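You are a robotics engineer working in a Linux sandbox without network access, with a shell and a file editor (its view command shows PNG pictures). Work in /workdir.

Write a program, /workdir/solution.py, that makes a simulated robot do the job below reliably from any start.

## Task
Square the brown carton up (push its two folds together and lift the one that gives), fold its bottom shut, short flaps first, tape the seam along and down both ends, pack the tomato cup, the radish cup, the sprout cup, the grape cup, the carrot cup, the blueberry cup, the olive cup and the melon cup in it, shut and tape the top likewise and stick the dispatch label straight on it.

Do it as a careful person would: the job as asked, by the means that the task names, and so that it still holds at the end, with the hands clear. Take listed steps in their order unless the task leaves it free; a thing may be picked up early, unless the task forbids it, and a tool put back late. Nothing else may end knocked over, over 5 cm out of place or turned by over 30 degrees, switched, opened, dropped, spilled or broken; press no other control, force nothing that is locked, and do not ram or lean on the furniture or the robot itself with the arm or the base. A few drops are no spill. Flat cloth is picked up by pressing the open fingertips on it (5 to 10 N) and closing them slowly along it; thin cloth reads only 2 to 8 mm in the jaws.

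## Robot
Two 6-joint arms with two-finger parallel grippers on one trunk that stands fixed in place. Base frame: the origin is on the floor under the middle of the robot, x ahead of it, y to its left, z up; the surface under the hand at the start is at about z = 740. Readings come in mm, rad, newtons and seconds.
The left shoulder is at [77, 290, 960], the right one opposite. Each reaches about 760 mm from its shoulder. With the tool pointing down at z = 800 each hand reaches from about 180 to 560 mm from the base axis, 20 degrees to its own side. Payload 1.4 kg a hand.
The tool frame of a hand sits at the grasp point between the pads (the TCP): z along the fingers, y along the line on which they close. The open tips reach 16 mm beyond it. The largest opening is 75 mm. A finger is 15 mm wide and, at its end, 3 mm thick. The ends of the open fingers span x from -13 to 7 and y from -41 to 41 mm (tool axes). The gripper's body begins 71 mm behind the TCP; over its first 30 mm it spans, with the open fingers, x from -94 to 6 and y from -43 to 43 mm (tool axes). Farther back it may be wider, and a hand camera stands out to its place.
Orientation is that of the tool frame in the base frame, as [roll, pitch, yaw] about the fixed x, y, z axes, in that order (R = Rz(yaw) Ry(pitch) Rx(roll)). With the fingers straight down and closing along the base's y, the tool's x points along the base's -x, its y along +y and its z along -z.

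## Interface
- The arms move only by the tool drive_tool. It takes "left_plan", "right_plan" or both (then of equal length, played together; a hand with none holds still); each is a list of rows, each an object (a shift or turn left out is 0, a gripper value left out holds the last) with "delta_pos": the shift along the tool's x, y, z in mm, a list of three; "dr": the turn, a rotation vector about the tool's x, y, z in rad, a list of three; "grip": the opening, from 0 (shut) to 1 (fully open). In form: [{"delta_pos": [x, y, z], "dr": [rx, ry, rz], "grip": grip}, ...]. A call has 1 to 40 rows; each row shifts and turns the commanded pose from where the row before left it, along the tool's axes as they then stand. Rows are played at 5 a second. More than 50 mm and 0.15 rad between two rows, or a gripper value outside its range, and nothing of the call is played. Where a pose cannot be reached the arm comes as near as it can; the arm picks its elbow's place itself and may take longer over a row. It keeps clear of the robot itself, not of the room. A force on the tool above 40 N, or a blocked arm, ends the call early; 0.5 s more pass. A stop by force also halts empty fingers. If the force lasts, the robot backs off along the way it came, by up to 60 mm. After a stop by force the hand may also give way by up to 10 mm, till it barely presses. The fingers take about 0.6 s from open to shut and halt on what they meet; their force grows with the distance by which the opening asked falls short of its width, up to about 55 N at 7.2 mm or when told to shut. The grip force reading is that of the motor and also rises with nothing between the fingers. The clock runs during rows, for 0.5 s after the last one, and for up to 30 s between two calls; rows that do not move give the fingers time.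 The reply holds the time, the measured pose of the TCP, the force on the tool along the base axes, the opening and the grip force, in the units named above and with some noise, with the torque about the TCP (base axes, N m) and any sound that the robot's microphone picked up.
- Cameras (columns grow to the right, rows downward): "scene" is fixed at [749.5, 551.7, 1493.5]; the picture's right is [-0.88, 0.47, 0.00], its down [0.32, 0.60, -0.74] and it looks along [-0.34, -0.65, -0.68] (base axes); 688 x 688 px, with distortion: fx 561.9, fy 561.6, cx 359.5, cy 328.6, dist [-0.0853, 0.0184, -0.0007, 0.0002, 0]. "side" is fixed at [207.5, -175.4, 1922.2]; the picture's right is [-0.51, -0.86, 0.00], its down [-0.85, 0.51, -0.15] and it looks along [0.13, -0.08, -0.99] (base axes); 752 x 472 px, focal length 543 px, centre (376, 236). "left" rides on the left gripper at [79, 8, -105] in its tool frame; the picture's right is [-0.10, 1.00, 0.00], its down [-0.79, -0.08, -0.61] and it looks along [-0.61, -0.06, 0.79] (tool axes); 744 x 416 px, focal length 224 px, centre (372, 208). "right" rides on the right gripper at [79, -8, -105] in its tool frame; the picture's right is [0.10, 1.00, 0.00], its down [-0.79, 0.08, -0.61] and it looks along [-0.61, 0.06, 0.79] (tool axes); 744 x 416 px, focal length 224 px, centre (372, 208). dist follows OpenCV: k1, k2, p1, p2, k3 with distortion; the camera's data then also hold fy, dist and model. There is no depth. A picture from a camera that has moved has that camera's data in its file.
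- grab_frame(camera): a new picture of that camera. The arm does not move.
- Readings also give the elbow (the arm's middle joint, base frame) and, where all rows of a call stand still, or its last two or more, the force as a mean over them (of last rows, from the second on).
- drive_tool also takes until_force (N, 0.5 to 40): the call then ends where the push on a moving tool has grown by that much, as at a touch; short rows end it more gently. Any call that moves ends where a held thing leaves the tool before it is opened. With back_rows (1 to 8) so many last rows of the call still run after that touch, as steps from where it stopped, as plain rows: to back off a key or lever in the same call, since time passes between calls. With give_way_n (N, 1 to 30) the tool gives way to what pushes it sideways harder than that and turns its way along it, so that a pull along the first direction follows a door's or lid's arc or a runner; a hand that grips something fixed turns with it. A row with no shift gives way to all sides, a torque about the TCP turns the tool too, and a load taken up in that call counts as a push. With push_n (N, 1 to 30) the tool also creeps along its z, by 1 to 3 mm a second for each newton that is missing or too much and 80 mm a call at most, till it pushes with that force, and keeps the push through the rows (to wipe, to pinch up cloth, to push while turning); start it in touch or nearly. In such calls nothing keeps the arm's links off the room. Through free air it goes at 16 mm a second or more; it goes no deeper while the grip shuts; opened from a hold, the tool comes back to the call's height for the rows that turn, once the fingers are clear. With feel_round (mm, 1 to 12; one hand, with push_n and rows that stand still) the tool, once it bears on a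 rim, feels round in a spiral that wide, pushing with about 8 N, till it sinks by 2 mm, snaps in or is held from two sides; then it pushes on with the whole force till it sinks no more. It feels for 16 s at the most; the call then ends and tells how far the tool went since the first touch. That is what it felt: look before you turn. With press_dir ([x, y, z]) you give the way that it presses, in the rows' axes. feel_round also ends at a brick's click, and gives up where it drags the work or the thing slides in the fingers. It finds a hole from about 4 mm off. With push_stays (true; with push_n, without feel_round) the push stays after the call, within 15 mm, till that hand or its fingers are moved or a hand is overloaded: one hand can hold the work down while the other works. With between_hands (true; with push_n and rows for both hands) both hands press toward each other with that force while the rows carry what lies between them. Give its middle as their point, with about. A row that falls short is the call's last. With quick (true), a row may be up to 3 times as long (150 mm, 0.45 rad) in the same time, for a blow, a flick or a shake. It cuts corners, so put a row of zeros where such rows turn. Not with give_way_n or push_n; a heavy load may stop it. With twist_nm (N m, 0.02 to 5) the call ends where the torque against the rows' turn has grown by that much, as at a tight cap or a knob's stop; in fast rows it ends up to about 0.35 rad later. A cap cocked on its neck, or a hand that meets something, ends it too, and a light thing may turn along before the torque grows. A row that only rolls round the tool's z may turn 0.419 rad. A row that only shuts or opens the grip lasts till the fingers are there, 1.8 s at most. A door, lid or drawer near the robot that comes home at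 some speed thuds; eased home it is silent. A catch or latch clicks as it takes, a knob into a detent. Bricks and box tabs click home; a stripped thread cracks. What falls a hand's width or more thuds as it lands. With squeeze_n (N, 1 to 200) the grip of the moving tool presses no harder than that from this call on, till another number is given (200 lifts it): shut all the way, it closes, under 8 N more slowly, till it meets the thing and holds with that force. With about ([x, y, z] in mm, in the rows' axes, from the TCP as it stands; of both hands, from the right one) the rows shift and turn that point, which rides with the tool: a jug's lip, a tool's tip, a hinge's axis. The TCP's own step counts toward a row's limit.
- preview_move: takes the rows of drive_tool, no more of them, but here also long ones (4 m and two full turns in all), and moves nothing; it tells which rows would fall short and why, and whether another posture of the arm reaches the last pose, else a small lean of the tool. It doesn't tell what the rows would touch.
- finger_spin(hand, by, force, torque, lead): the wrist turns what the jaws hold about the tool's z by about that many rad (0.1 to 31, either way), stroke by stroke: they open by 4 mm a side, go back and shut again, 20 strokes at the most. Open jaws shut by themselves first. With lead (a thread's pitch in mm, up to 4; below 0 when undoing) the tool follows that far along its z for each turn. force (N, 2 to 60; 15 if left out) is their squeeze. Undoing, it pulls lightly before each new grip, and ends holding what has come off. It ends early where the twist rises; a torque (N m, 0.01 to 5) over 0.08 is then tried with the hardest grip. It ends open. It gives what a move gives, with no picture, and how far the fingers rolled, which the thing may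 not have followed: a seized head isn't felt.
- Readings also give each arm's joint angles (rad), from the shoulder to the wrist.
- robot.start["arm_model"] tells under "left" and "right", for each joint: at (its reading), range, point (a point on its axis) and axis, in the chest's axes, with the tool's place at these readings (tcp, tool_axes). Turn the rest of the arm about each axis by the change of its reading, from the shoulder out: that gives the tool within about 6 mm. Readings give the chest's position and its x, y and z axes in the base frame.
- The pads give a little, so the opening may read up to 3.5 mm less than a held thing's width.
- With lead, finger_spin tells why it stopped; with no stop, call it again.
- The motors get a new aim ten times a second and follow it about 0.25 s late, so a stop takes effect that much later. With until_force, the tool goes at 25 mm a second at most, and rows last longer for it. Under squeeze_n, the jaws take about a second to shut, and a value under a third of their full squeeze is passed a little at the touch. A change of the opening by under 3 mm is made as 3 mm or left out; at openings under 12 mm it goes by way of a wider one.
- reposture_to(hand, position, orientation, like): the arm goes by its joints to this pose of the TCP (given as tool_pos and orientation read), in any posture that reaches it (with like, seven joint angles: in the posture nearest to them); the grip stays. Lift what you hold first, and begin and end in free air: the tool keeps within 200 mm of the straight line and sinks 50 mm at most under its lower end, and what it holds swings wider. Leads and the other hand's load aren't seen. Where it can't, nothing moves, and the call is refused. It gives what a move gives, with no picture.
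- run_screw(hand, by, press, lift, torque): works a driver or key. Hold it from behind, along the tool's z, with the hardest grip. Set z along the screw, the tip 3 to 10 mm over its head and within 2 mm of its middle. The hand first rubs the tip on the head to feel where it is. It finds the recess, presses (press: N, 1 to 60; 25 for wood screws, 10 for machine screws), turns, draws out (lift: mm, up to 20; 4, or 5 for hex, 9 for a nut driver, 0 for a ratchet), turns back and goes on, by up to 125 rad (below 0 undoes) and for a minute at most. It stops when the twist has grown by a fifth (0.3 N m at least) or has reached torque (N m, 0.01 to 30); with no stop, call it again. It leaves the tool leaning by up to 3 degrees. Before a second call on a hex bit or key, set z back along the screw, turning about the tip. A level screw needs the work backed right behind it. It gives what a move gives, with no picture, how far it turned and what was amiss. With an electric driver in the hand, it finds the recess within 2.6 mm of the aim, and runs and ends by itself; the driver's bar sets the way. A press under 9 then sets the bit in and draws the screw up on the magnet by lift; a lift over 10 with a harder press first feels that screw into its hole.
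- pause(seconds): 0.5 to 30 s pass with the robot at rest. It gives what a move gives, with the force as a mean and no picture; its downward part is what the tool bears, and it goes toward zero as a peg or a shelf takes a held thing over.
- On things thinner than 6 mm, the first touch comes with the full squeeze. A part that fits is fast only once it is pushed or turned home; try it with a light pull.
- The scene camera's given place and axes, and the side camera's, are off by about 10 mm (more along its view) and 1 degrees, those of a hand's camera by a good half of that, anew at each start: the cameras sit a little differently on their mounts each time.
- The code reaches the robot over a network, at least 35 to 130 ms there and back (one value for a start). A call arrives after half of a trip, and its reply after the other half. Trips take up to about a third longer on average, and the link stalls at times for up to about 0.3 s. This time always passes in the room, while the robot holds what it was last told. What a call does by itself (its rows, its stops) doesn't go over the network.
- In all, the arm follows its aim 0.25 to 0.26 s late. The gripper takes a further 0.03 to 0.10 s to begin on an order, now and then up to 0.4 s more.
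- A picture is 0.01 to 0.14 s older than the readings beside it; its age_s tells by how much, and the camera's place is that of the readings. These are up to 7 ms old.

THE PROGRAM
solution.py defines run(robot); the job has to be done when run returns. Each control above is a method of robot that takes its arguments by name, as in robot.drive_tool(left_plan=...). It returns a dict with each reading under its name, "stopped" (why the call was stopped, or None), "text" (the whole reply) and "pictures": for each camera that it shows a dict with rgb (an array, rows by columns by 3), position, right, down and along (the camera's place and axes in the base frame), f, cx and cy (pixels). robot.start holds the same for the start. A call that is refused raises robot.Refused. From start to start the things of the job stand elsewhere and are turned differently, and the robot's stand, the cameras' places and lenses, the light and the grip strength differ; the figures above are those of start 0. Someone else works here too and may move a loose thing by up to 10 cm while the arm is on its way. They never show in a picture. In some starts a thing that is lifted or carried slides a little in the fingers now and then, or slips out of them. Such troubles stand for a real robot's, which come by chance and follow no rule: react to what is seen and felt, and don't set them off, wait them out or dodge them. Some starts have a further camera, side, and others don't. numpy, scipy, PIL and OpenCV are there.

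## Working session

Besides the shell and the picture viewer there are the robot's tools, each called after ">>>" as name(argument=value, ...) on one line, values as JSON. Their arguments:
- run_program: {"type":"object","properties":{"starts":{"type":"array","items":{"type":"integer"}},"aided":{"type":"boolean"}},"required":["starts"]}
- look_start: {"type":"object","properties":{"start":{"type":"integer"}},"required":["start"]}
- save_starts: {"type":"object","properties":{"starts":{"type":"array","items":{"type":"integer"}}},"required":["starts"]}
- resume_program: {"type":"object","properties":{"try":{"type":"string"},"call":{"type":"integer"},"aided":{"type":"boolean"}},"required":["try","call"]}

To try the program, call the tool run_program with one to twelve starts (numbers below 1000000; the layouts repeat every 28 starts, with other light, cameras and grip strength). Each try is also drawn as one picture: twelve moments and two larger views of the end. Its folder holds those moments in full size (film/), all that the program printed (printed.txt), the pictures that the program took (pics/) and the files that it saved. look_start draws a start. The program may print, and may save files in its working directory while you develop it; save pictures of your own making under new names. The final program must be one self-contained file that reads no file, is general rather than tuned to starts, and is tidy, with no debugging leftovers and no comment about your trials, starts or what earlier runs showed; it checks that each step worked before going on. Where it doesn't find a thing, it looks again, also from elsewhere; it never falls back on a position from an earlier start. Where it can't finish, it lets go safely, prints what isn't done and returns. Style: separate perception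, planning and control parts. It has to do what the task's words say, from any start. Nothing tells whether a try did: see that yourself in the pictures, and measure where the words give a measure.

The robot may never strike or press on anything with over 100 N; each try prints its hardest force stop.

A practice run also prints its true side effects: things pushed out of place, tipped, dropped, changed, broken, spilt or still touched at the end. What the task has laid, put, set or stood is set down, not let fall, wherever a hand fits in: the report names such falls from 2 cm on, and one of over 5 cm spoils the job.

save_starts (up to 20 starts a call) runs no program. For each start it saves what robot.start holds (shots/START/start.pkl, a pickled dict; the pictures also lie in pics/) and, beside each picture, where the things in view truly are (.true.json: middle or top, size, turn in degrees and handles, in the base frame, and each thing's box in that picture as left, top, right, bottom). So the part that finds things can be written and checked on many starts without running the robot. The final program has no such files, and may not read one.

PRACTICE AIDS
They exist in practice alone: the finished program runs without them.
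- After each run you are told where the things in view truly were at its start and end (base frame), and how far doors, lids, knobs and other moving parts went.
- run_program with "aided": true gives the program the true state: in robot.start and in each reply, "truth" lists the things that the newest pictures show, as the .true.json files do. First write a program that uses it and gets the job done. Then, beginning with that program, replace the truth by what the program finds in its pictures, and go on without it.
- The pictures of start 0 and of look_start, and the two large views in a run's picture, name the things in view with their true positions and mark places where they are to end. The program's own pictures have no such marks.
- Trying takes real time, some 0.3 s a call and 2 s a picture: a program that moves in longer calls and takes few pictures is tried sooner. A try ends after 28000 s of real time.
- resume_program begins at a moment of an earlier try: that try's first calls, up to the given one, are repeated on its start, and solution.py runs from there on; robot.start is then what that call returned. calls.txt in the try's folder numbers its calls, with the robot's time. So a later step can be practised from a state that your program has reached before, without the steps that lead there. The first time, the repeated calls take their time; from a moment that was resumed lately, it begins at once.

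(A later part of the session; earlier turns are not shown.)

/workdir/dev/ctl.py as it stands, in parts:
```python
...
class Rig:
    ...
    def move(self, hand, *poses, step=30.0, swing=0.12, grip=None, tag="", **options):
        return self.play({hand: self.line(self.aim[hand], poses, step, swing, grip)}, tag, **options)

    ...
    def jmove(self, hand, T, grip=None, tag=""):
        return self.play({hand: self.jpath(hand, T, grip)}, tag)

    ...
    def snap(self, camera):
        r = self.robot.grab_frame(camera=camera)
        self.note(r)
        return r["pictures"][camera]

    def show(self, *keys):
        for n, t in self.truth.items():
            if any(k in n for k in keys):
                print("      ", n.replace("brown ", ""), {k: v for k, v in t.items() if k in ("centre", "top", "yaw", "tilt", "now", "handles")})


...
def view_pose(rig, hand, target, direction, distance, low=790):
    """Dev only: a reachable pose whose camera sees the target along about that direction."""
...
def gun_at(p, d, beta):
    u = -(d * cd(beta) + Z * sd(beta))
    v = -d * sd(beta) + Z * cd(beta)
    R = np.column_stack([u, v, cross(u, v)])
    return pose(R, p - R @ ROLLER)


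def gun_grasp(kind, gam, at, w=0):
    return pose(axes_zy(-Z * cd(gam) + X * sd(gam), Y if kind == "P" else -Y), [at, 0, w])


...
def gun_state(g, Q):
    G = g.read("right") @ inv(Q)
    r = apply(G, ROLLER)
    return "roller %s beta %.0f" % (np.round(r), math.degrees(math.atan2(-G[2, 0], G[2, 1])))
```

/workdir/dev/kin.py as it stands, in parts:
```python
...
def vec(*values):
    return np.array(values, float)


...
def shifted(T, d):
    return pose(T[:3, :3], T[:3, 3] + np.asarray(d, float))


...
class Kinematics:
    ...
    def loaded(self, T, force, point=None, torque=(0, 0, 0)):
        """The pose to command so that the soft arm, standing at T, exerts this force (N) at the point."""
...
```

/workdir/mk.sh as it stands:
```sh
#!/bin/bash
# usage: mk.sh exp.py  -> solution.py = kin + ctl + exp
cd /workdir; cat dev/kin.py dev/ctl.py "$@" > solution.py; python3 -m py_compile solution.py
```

View /workdir/tmp/m.png

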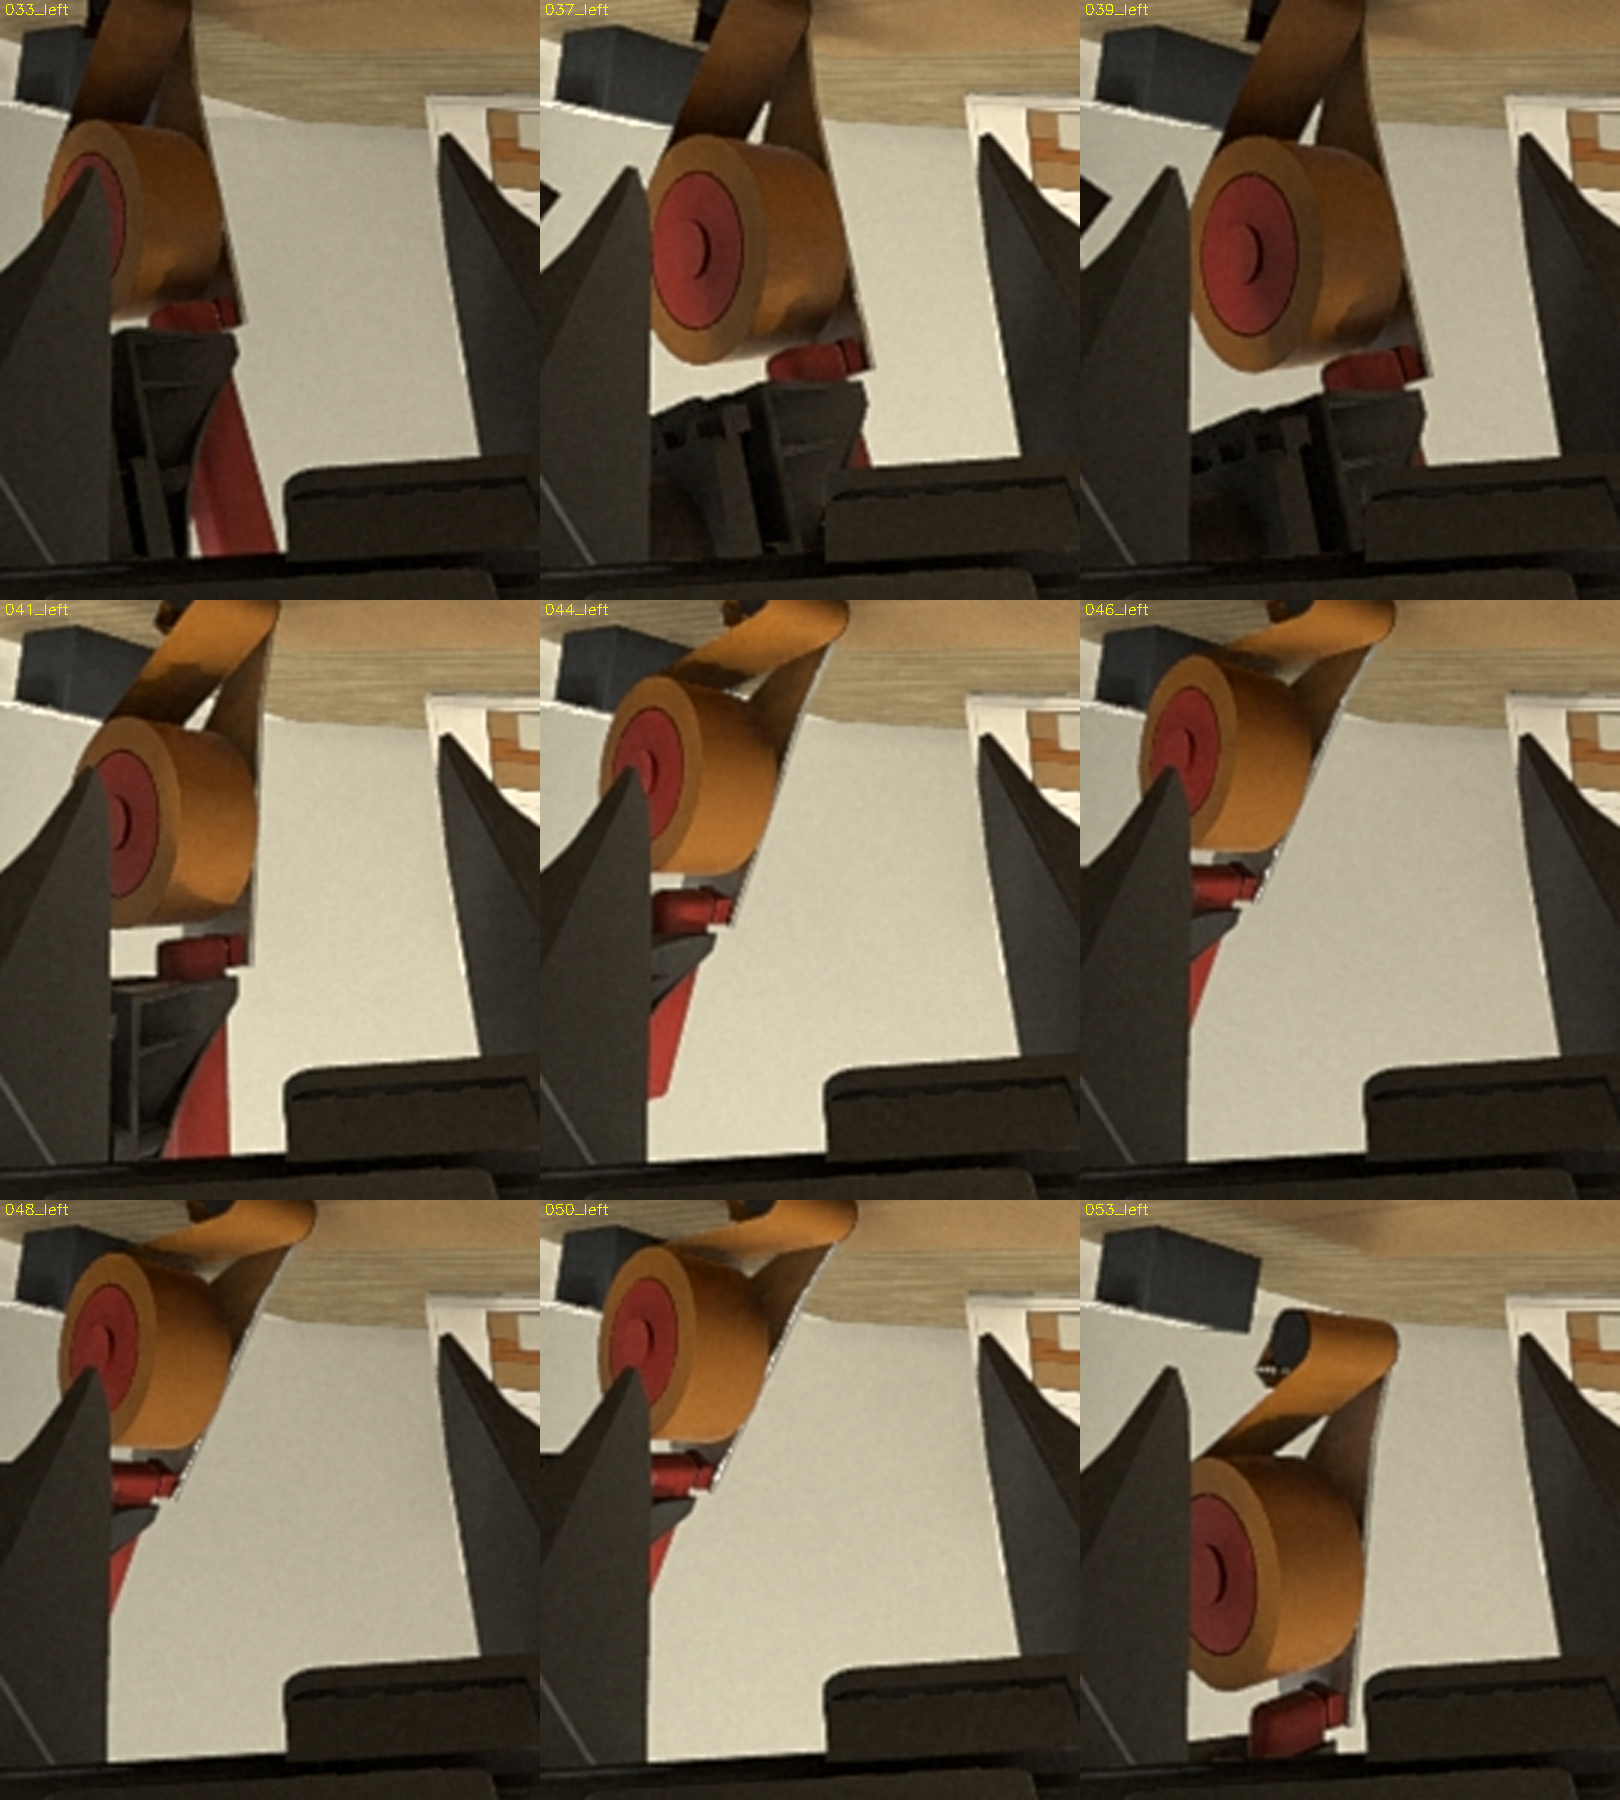

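```bash
cd /workdir; cat > dev/e7.py <<'EOF'
def run(robot):
    g=Rig(robot)
    Q=gun_grasp('Q',0,40,0); d=Y
    K=g.kin['right']
    def to(y,z,b,F=0,step=10):
        p=vec(435,y,z)
        T=gun_at(p,d,b)@Q
        g.move('right',K.loaded(T,-Z*F,p),step=step,swing=0.06,tag='%d %d %d %d'%(y,z,b,F)); print('        ',gun_state(g,Q),g.state['right_moment'])
    T=view_pose(g,'left',vec(435,-130,770),[0.3,-0.7,-1],330,900)
    if T is not None: g.jmove('left',T)
    to(-190,800,50,0,20); to(-190,766,50); to(-190,766,50,4); to(-190,766,50,8)
    g.snap('left')
    to(-170,766,50,8); to(-140,766,50,8); g.snap('left'); g.snap('side'); g.show('brown carton')
    to(-110,766,50,8); g.snap('left'); g.snap('side')
    for b in (70,90,105):
        to(-110,766,b,8); g.snap('left')
    to(-110,800,100); g.snap('left'); to(-110,850,100); g.snap('left'); g.snap('side'); g.snap('scene')
EOF
./mk.sh dev/e7.py
```

```text
(no output)
```

>>> resume_program(try="014_start11", call=20, aided=true)

```text
start 11: the program ran to its end; ended at 56 s after 25 calls; force stops 1, the hardest at 40 N; side effects: cup gun is still touched; picture: runs/016_start11/film.png
truly, at the start (base frame, mm): brown carton middle [435.0, 65.0, 742.0], turned -90.0 degrees; tomato cup middle [408.0, 251.0, 770.0], turned 72.0 degrees; brown carton inside top [393.0, 65.0, 828.0], turned -90.0 degrees; radish cup middle [323.0, -532.0, 770.0], turned 174.0 degrees; sprout cup middle [404.0, 373.0, 770.0], turned 97.0 degrees; grape cup middle [504.0, 273.0, 770.0], turned 157.0 degrees; carrot cup middle [660.0, 352.0, 770.0], turned 110.0 degrees; blueberry cup middle [569.0, 384.0, 770.0], turned 164.0 degrees; olive cup middle [620.0, 210.0, 770.0], turned -94.0 degrees; melon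 cup middle [778.0, 278.0, 770.0], turned -145.0 degrees; dispatch label middle [510.0, -475.0, 815.0], turned -90.0 degrees; brown carton back bottom flap middle [344.0, -105.0, 752.0], turned to 0.0 degrees (shut 90.0, open 0.0); brown carton front bottom flap middle [344.0, 65.0, 742.0], turned to 0.0 degrees (shut 90.0, open 0.0); brown carton left bottom flap middle [348.0, 105.0, 749.0], turned to 0.0 degrees (shut 90.0, open 0.0); brown carton back wall middle [435.0, -105.0, 752.0], turned to 178.0 degrees (shut 90.0, open 0.0); brown carton left wall middle [435.0, 105.0, 749.0], turned to 2.0 degrees (shut 90.0, open 0.0)
truly, at the end (base frame, mm): brown carton middle [435.0, 65.0, 742.0], turned -90.0 degrees; tomato cup middle [408.0, 251.0, 770.0], turned 72.0 degrees; brown carton inside top [393.0, 65.0, 828.0], turned -90.0 degrees; radish cup middle [323.0, -532.0, 770.0], turned 174.0 degrees; sprout cup middle [404.0, 373.0, 770.0], turned 97.0 degrees; grape cup middle [504.0, 273.0, 770.0], turned 157.0 degrees; carrot cup middle [660.0, 352.0, 770.0], turned 110.0 degrees; blueberry cup middle [569.0, 384.0, 770.0], turned 164.0 degrees; olive cup middle [620.0, 210.0, 770.0], turned -94.0 degrees; melon cup middle [778.0, 278.0, 770.0], turned -145.0 degrees; dispatch label middle [510.0, -475.0, 815.0], turned -90.0 degrees; red tape gun middle [437.0, -189.0, 955.0], turned 168.0 degrees; brown carton left wall middle [435.0, 105.0, 749.0], turned to 2.0 degrees (shut 90.0, open 0.0); brown carton front top flap middle [526.0, 65.0, 742.0], turned to -0.0 degrees (shut 90.0, open 0.0); brown carton left top flap middle [522.0, 105.0, 749.0], turned to 0.0 degrees (shut 90.0, open 0.0); brown carton front bottom flap middle [344.0, 65.0,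 742.0], turned to -0.0 degrees (shut 90.0, open 0.0)
truly, parts that move: brown carton back bottom flap turns from 90 (shut) to 0 (open) degrees: 0 at the start, 0 to 0 on the way, 0 at the end; brown carton front bottom flap turns from 90 (shut) to 0 (open) degrees: 0 at the start, 0 to 0 on the way, -0 at the end; brown carton left bottom flap turns from 90 (shut) to 0 (open) degrees: 0 at the start, 0 to 0 on the way, 0 at the end; brown carton back wall turns from 90 (shut) to 0 (open) degrees: 178 at the start, 178 to 178 on the way, 178 at the end; brown carton left wall turns from 90 (shut) to 0 (open) degrees: 2 at the start, 2 to 2 on the way, 2 at the end; brown carton back top flap turns from 90 (shut) to 0 (open) degrees: 0 at the start, 0 to 0 on the way, 0 at the end; brown carton front top flap turns from 90 (shut) to 0 (open) degrees: 0 at the start, 0 to 0 on the way, -0 at the end; brown carton left top flap turns from 90 (shut) to 0 (open) degrees: 0 at the start, 0 to 0 on the way, 0 at the end
38 -118  987] e[  4.1 -20.2  55.6] a20.7 F[-13 -12  15] o21.8  
         roller [ 462. -161.  797.] beta 67 [1.31, 0.05, 0.79]
 38.9 -190 766 50 8 R p[ 438 -117  982] e[  5.5 -18.6  59.3] a22.1 F[-14 -12  14] o21.8  
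         roller [ 462. -153.  791.] beta 69 [1.46, -0.29, 0.92]
 40.2 -170 766 50 8 R p[ 437 -108  977] e[  4.2 -29.6  52.6] a24.0 F[-17 -24  12] o21.8  
         roller [ 457. -139.  784.] beta 70 [1.95, -0.21, 1.73]
 42.0 -140 766 50 8 R p[ 429 -103  971] e[ -4.3 -54.7  45.5] a32.6 F[-1 -4 -1] o21.8 stopped in row 4 (left hand): the force on the tool passed its limit at 40 N (the readings 
         roller [ 442. -116.  776.] beta 76 [0.35, -0.09, 0.12]
       carton {'centre': [435.0, 65.0, 742.0], 'yaw': -90.0, 'tilt': 0}
       carton inside {'top': [393.0, 65.0, 828.0], 'yaw': -90.0}
       carton back wall {'centre': [435.0, -105.0, 752.0], 'now': 178.0}
       carton back top flap {'centre': [526.0, -105.0, 752.0], 'handles': [[561.0, -105.0, 752.0]], 'now': 0.0}
       carton back bottom flap {'centre': [344.0, -105.0, 752.0], 'handles': [[309.0, -145.0, 752.0]], 'now': 0.0}
       carton front top flap {'centre': [526.0, 65.0, 742.0], 'handles': [[561.0, 65.0, 742.0]], 'now': 0.0}
       carton left wall {'centre': [435.0, 105.0, 749.0], 'now': 2.0}
       carton front bottom flap {'centre': [344.0, 65.0, 742.0], 'handles': [[309.0, 106.0, 742.0]], 'now': 0.0}
       carton left top flap {'centre': [522.0, 105.0, 749.0], 'handles': [[557.0, 105.0, 749.0]], 'now': 0.0}
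   !! slack right -110 766 50 8 -0.0 [-0.0, 0.03, 0.07, 0.11, 0.15, 0.19, 0.23, 0.27, 0.31, 0.35]
 44.9 -110 766 50 8 R p[430 -59 949] e[ -3.4 -40.8  23.2] a17.6 F[ -6 -26  16] o21.8  
         roller [ 426. -112.  760.] beta 62 [1.74, -0.07, 0.35]
 47.3 -110 766 70 8 R p[436 -89 958] e[ 5.7 -2.5 19.4] a3.6 F[-1 -2  5] o22.0  
         roller [ 432. -124.  764.] beta 68 [0.43, -0.15, 0.08]
 49.7 -110 766 90 8 R p[ 442 -151  964] e[16.8  8.  40.9] a7.2 F[1 0 8] o21.8  
         roller [ 440. -135.  768.] beta 83 [-0.12, 0.2, -0.06]
 51.6 -110 766 105 8 R p[ 447 -202  956] e[24.7  5.8 57.7] a10.5 F[-1 -1  9] o21.8  
         roller [ 448. -130.  773.] beta 99 [0.47, 0.19, 0.0]
 54.2 -110 800 100 0 R p[ 441 -174  971] e[  5.6   9.2 -11.1] a8.0 F[-2 -2 -4] o21.8  
         roller [ 421. -118.  784.] beta 95 [0.13, -0.07, 0.1]
 56.0 -110 850 100 0 R p[ 441 -171 1018] e[  5.8  12.5 -13.9] a8.1 F[ 2  1 -9] o21.8  
         roller [ 421. -115.  831.] beta 95 [0.14, -0.22, 0.03]
```

```bash
cd /workdir; cut -c1-200 runs/016_start11/printed.txt | head -12; python3 mont.py 16 left,side,scene 3 0.7 -12:
```

```text
 34.3            L p[425 -32 969] e[19.5 18.1  0.4] a6.6 F[ 2 19 -2] o73.8  
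 35.7 -190 800 50 0 R p[ 434 -125 1006] e[ -1.4 -27.4  32.1] a15.6 F[-13 -16   7] o21.8  
         roller [ 443. -186.  819.] beta 61 [1.3, -0.1, 1.38]
 37.1 -190 766 50 0 R p[ 437 -120  989] e[  2.4 -21.8  49.6] a19.9 F[-14 -13  19] o21.8  
         roller [ 461. -167.  800.] beta 65 [1.08, 0.44, 0.81]
 38.1 -190 766 50 4 R p[ 438 -118  987] e[  4.1 -20.2  55.6] a20.7 F[-13 -12  15] o21.8  
         roller [ 462. -161.  797.] beta 67 [1.31, 0.05, 0.79]
 38.9 -190 766 50 8 R p[ 438 -117  982] e[  5.5 -18.6  59.3] a22.1 F[-14 -12  14] o21.8  
         roller [ 462. -153.  791.] beta 69 [1.46, -0.29, 0.92]
 40.2 -170 766 50 8 R p[ 437 -108  977] e[  4.2 -29.6  52.6] a24.0 F[-17 -24  12] o21.8  
         roller [ 457. -139.  784.] beta 70 [1.95, -0.21, 1.73]
 42.0 -140 766 50 8 R p[ 429 -103  971] e[ -4.3 -54.7  45.5] a32.6 F[-1 -4 -1] o21.8 stopped in row 4 (left hand): the force on the tool passed its limit at 40 N (the readings 
runs/016_start11 12 (1928, 1578, 3)
```

View /workdir/tmp/m.png

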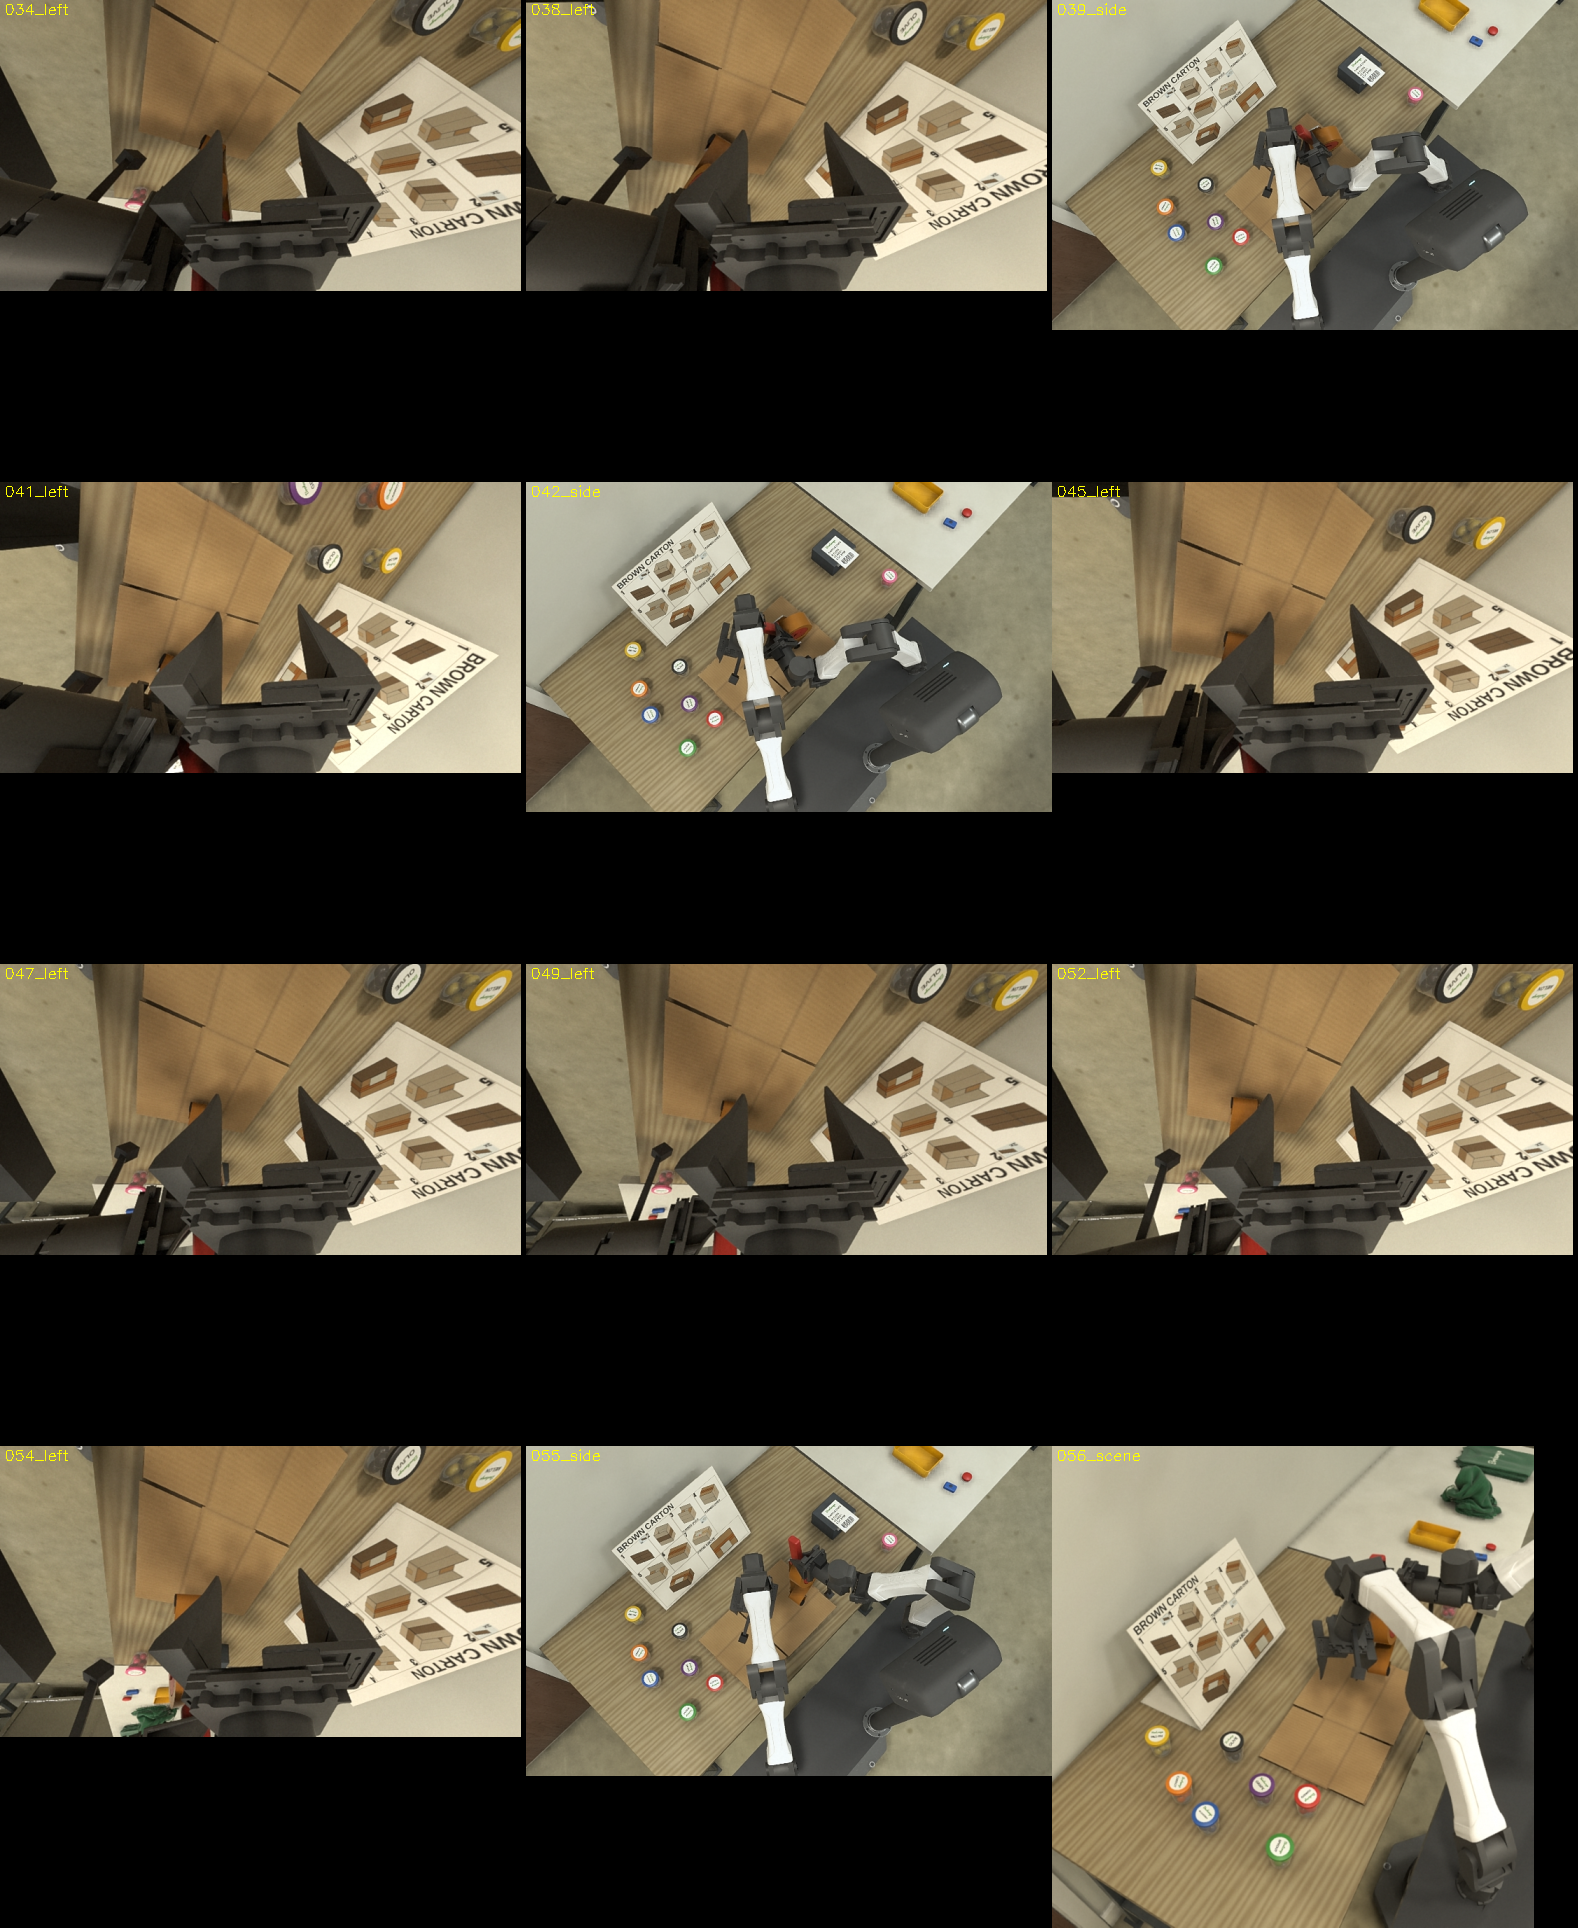

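```bash
cd /workdir; cat > dev/e7.py <<'EOF'
def run(robot):
    g=Rig(robot)
    Q=gun_grasp('Q',0,40,0); d=Y
    K=g.kin['right']
    def to(y,z,b,F=0,step=10):
        p=vec(435,y,z)
        T=gun_at(p,d,b)@Q
        g.move('right',K.loaded(T,-Z*F,p),step=step,swing=0.06,tag='%d %d %d %d'%(y,z,b,F)); print('        ',gun_state(g,Q),g.state['right_moment'])
    T=view_pose(g,'left',vec(435,-130,770),[0.0,-1,-0.5],480,900)
    if T is not None: g.jmove('left',T)
    to(-200,800,50,0,20); to(-200,766,50); to(-200,766,50,4); to(-200,766,50,8)
    g.snap('left')
    to(-170,766,50,8); to(-140,766,50,8); g.snap('left'); g.snap('side'); g.snap('scene')
    to(-110,766,50,8); g.snap('left'); g.snap('side')
    for b in (70,90,100):
        to(-110,766,b,8); g.snap('left')
    to(-110,800,100); g.snap('left'); to(-110,850,100); g.snap('left'); g.snap('side'); g.snap('scene')
EOF
./mk.sh dev/e7.py
```

```text
(no output)
```

>>> resume_program(try="014_start11", call=20, aided=true)

```text
start 11: the program ran to its end; ended at 54 s after 26 calls; force stops 0; side effects: cup gun is still touched; picture: runs/017_start11/film.png
truly, at the start (base frame, mm): brown carton middle [435.0, 65.0, 742.0], turned -90.0 degrees; tomato cup middle [408.0, 251.0, 770.0], turned 72.0 degrees; brown carton inside top [393.0, 65.0, 828.0], turned -90.0 degrees; radish cup middle [323.0, -532.0, 770.0], turned 174.0 degrees; sprout cup middle [404.0, 373.0, 770.0], turned 97.0 degrees; grape cup middle [504.0, 273.0, 770.0], turned 157.0 degrees; carrot cup middle [660.0, 352.0, 770.0], turned 110.0 degrees; blueberry cup middle [569.0, 384.0, 770.0], turned 164.0 degrees; olive cup middle [620.0, 210.0, 770.0], turned -94.0 degrees; melon cup middle [778.0, 278.0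, 770.0], turned -145.0 degrees; dispatch label middle [510.0, -475.0, 815.0], turned -90.0 degrees; brown carton back bottom flap middle [344.0, -105.0, 752.0], turned to 0.0 degrees (shut 90.0, open 0.0); brown carton front bottom flap middle [344.0, 65.0, 742.0], turned to 0.0 degrees (shut 90.0, open 0.0); brown carton left bottom flap middle [348.0, 105.0, 749.0], turned to 0.0 degrees (shut 90.0, open 0.0); brown carton back wall middle [435.0, -105.0, 752.0], turned to 178.0 degrees (shut 90.0, open 0.0); brown carton left wall middle [435.0, 105.0, 749.0], turned to 2.0 degrees (shut 90.0, open 0.0)
truly, at the end (base frame, mm): brown carton middle [435.0, 65.0, 742.0], turned -90.0 degrees; tomato cup middle [408.0, 251.0, 770.0], turned 72.0 degrees; brown carton inside top [393.0, 65.0, 828.0], turned -90.0 degrees; radish cup middle [323.0, -532.0, 770.0], turned 174.0 degrees; sprout cup middle [404.0, 373.0, 770.0], turned 97.0 degrees; grape cup middle [504.0, 273.0, 770.0], turned 157.0 degrees; carrot cup middle [660.0, 352.0, 770.0], turned 110.0 degrees; blueberry cup middle [569.0, 384.0, 770.0], turned 164.0 degrees; olive cup middle [620.0, 210.0, 770.0], turned -94.0 degrees; melon cup middle [778.0, 278.0, 770.0], turned -145.0 degrees; dispatch label middle [510.0, -475.0, 815.0], turned -90.0 degrees; red tape gun middle [433.0, -202.0, 963.0], turned 135.0 degrees; brown carton left wall middle [435.0, 105.0, 749.0], turned to 2.0 degrees (shut 90.0, open 0.0); brown carton left top flap middle [522.0, 105.0, 749.0], turned to 0.0 degrees (shut 90.0, open 0.0); brown carton left bottom flap middle [348.0, 105.0, 749.0], turned to 0.0 degrees (shut 90.0, open 0.0); brown carton front top flap middle [526.0, 65.0, 742.0], turned to -0.0 degrees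 (shut 90.0, open 0.0)
truly, parts that move: brown carton back bottom flap turns from 90 (shut) to 0 (open) degrees: 0 at the start, 0 to 0 on the way, 0 at the end; brown carton front bottom flap turns from 90 (shut) to 0 (open) degrees: 0 at the start, 0 to 0 on the way, 0 at the end; brown carton left bottom flap turns from 90 (shut) to 0 (open) degrees: 0 at the start, 0 to 0 on the way, 0 at the end; brown carton back wall turns from 90 (shut) to 0 (open) degrees: 178 at the start, 178 to 178 on the way, 178 at the end; brown carton left wall turns from 90 (shut) to 0 (open) degrees: 2 at the start, 2 to 2 on the way, 2 at the end; brown carton back top flap turns from 90 (shut) to 0 (open) degrees: 0 at the start, 0 to 0 on the way, 0 at the end; brown carton front top flap turns from 90 (shut) to 0 (open) degrees: 0 at the start, 0 to 0 on the way, -0 at the end; brown carton left top flap turns from 90 (shut) to 0 (open) degrees: 0 at the start, 0 to 0 on the way, 0 at the end
 33.5            L p[434 170 979] e[-0.3  1.6  1.3] a0.6 F[1 0 1] o75.1  
 34.9 -200 800 50 0 R p[ 437 -110  977] e[ 1.8 -1.8  3.6] a0.9 F[ 2  0 -1] o21.8  
         roller [ 439. -200.  803.] beta 50 [0.25, 0.03, 0.08]
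 36.3 -200 766 50 0 R p[ 439 -110  944] e[ 4.  -2.   4.1] a0.9 F[0 0 0] o21.8  
         roller [ 440. -201.  769.] beta 50 [0.22, 0.05, 0.01]
 37.1 -200 766 50 4 R p[ 438 -110  938] e[ 4.6 -2.4  7.2] a1.4 F[ 0  2 -1] o21.8  
         roller [ 437. -199.  763.] beta 51 [0.21, -0.07, 0.0]
 37.9 -200 766 50 8 R p[ 437 -111  934] e[ 5.3 -3.  11.2] a2.0 F[1 2 0] o21.8  
         roller [ 433. -200.  759.] beta 51 [-0.04, 0.06, -0.03]
 39.4 -170 766 50 8 R p[438 -82 934] e[ 5.1 -3.8  9.5] a1.9 F[-2 -3  1] o21.8  
         roller [ 434. -172.  759.] beta 51 [-0.03, -0.03, 0.09]
 40.8 -140 766 50 8 R p[438 -52 935] e[ 5.6 -3.6  9.3] a1.9 F[-2 -3  1] o21.8  
         roller [ 437. -141.  760.] beta 51 [0.03, -0.04, 0.09]
 42.7 -110 766 50 8 R p[440 -22 936] e[ 6.5 -3.6  9.7] a1.9 F[-3 -5  2] o21.8  
         roller [ 439. -110.  760.] beta 51 [0.02, 0.08, 0.02]
 45.2 -110 766 70 8 R p[437 -88 957] e[ 6.3 -1.5 19.3] a3.5 F[4 4 0] o21.8  
         roller [ 434. -127.  765.] beta 67 [-0.13, -0.08, -0.03]
 47.5 -110 766 90 8 R p[ 438 -160  966] e[12.  -1.7 42.6] a9.5 F[-1 -3  6] o21.8  
         roller [ 443. -132.  771.] beta 86 [-0.08, 0.02, 0.02]
 49.0 -110 766 100 8 R p[ 439 -194  959] e[15.4 -1.4 51.5] a12.3 F[-1 -1 10] o21.8  
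         roller [ 447. -126.  774.] beta 98 [0.26, 0.11, -0.05]
 51.5 -110 800 100 0 R p[ 435 -188  979] e[ 0.4 -3.8 -2.9] a2.3 F[ 2  1 -2] o21.8  
         roller [ 433. -120.  795.] beta 98 [-0.02, 0.04, 0.01]
 53.2 -110 850 100 0 R p[ 433 -187 1028] e[-2.  -3.3 -3.7] a2.2 F[ 1  0 -9] o21.8  
         roller [ 431. -119.  844.] beta 98 [0.1, -0.17, 0.03]
```

```bash
cd /workdir; cut -c1-200 runs/017_start11/printed.txt | head -12; python3 mont.py 17 left,side,scene 3 0.7 -12:
```

```text
 33.5            L p[434 170 979] e[-0.3  1.6  1.3] a0.6 F[1 0 1] o75.1  
 34.9 -200 800 50 0 R p[ 437 -110  977] e[ 1.8 -1.8  3.6] a0.9 F[ 2  0 -1] o21.8  
         roller [ 439. -200.  803.] beta 50 [0.25, 0.03, 0.08]
 36.3 -200 766 50 0 R p[ 439 -110  944] e[ 4.  -2.   4.1] a0.9 F[0 0 0] o21.8  
         roller [ 440. -201.  769.] beta 50 [0.22, 0.05, 0.01]
 37.1 -200 766 50 4 R p[ 438 -110  938] e[ 4.6 -2.4  7.2] a1.4 F[ 0  2 -1] o21.8  
         roller [ 437. -199.  763.] beta 51 [0.21, -0.07, 0.0]
 37.9 -200 766 50 8 R p[ 437 -111  934] e[ 5.3 -3.  11.2] a2.0 F[1 2 0] o21.8  
         roller [ 433. -200.  759.] beta 51 [-0.04, 0.06, -0.03]
 39.4 -170 766 50 8 R p[438 -82 934] e[ 5.1 -3.8  9.5] a1.9 F[-2 -3  1] o21.8  
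         roller [ 434. -172.  759.] beta 51 [-0.03, -0.03, 0.09]
 40.8 -140 766 50 8 R p[438 -52 935] e[ 5.6 -3.6  9.3] a1.9 F[-2 -3  1] o21.8  
runs/017_start11 12 (1928, 1578, 3)
```

View /workdir/tmp/m.png

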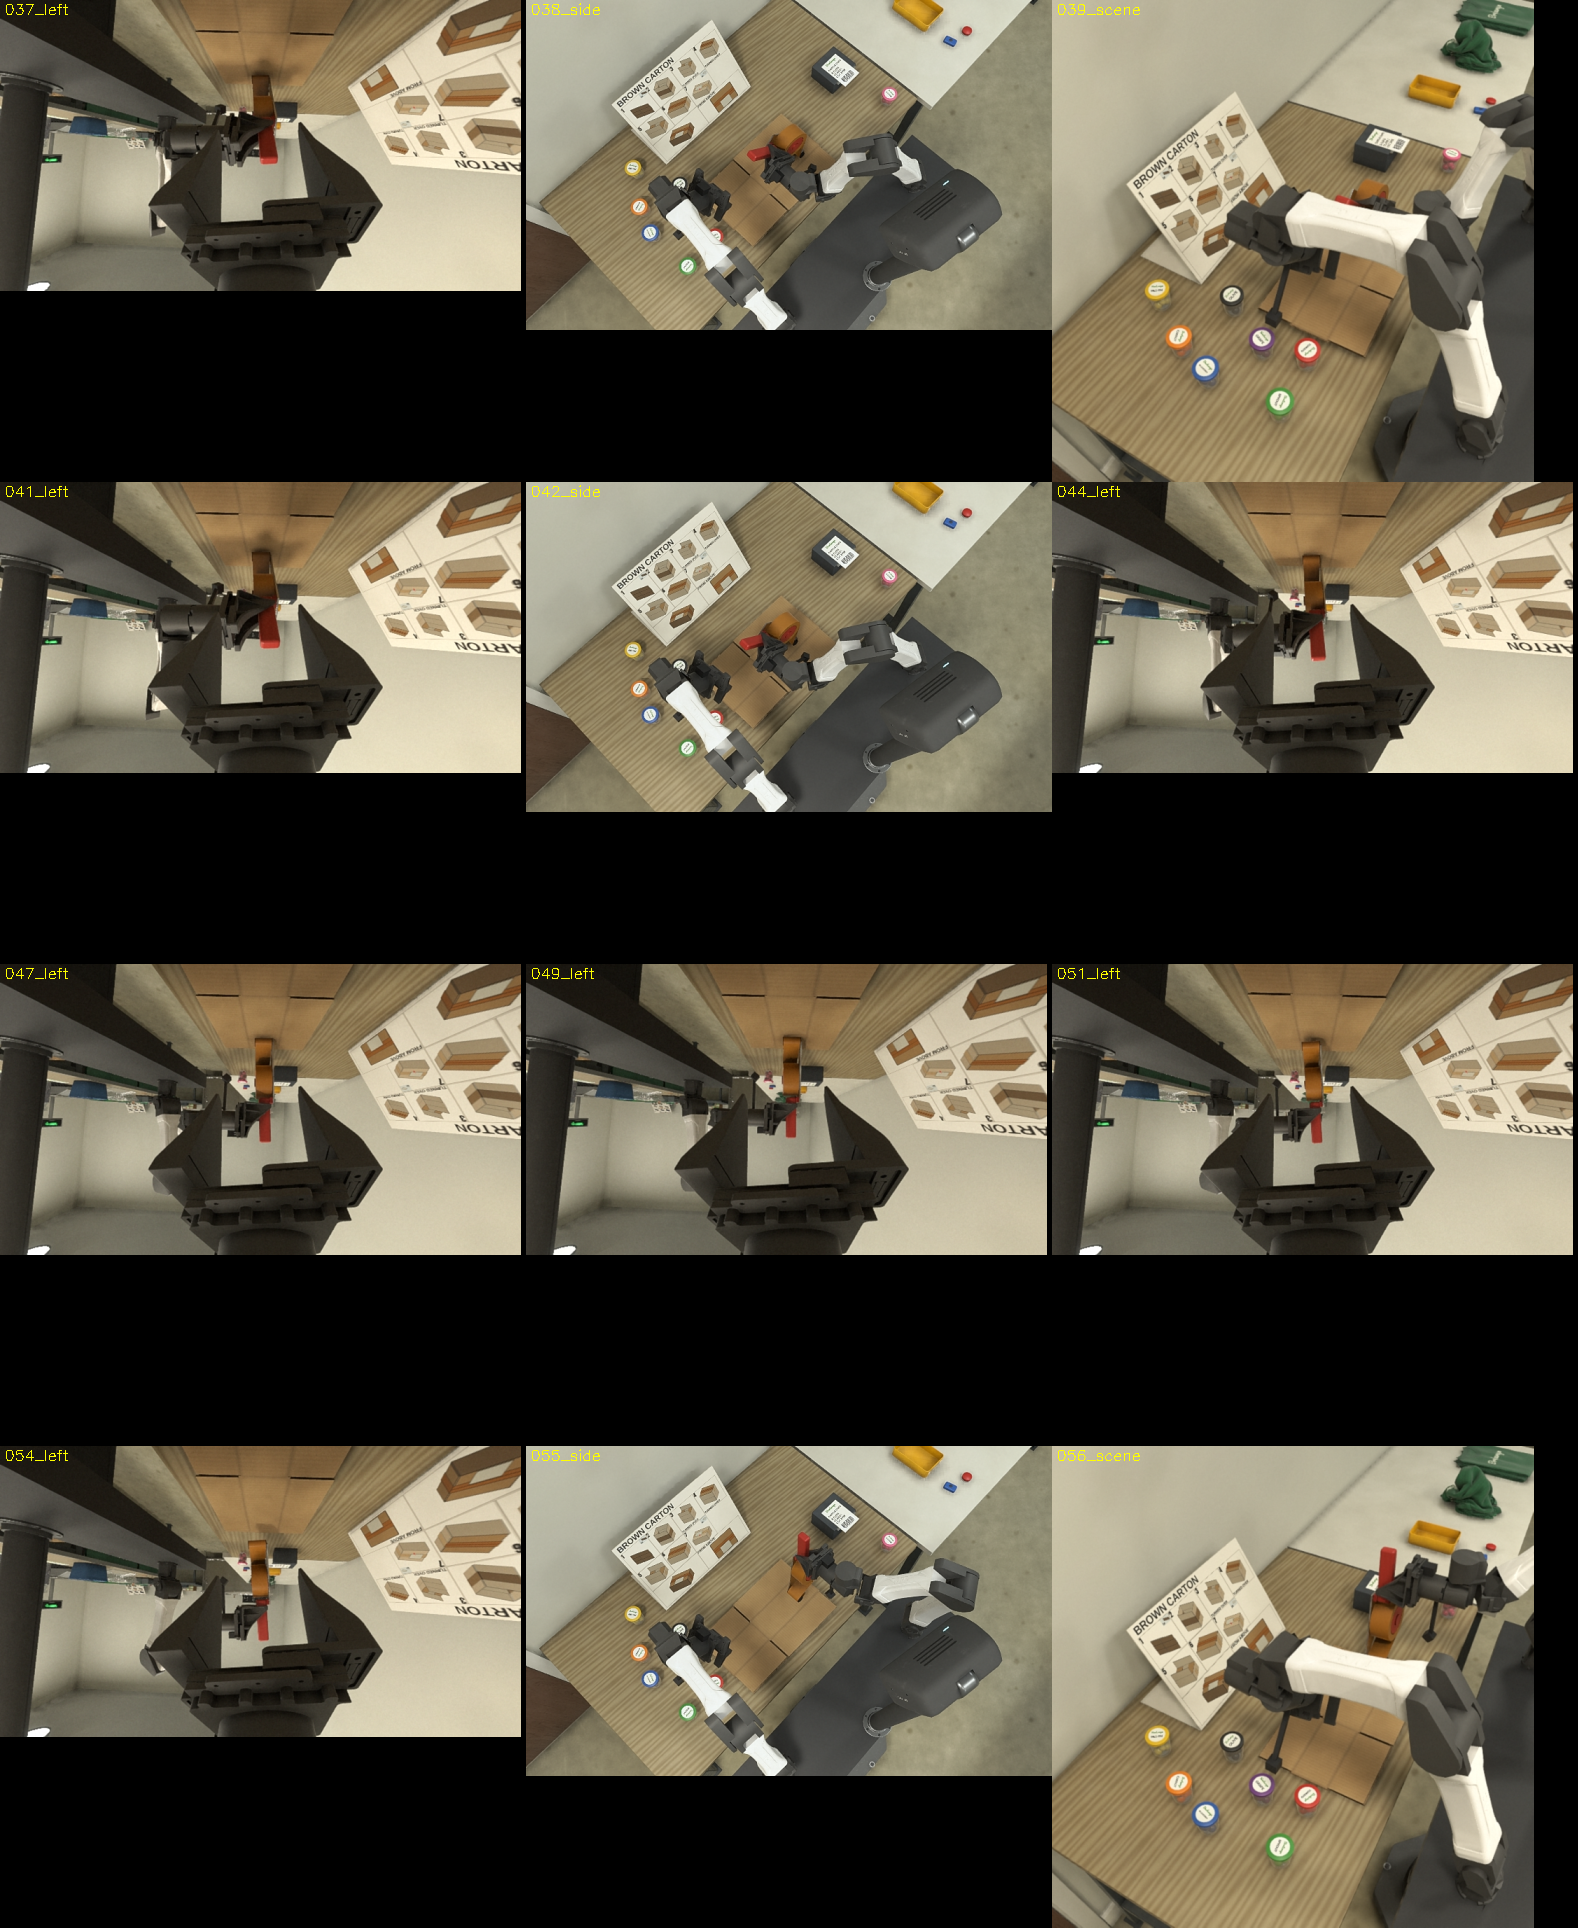

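```bash
cd /workdir; cat > dev/e7.py <<'EOF'
def run(robot):
    g=Rig(robot)
    Q=gun_grasp('Q',0,40,0); d=Y
    K=g.kin['right']
    def to(y,z,b,F=0,step=10,x=435):
        p=vec(x,y,z)
        T=gun_at(p,d,b)@Q
        g.move('right',K.loaded(T,-Z*F,p),step=step,swing=0.06,tag='%d %d %d %d'%(y,z,b,F)); print('        ',gun_state(g,Q),g.state['right_moment'])
    g.move('left',shifted(g.aim['left'],Y*200))
    to(-200,800,50,0,20); to(-200,766,50); to(-200,760,50,10); to(-200,755,50,20); to(-200,750,50,25)
    to(-170,750,50,25); to(-140,750,50,25); g.snap('side'); g.snap('scene')
    to(-100,750,50,25); g.snap('scene'); g.snap('side')
    to(-100,850,50); g.snap('side'); g.snap('scene')
EOF
./mk.sh dev/e7.py
```

```text
(no output)
```

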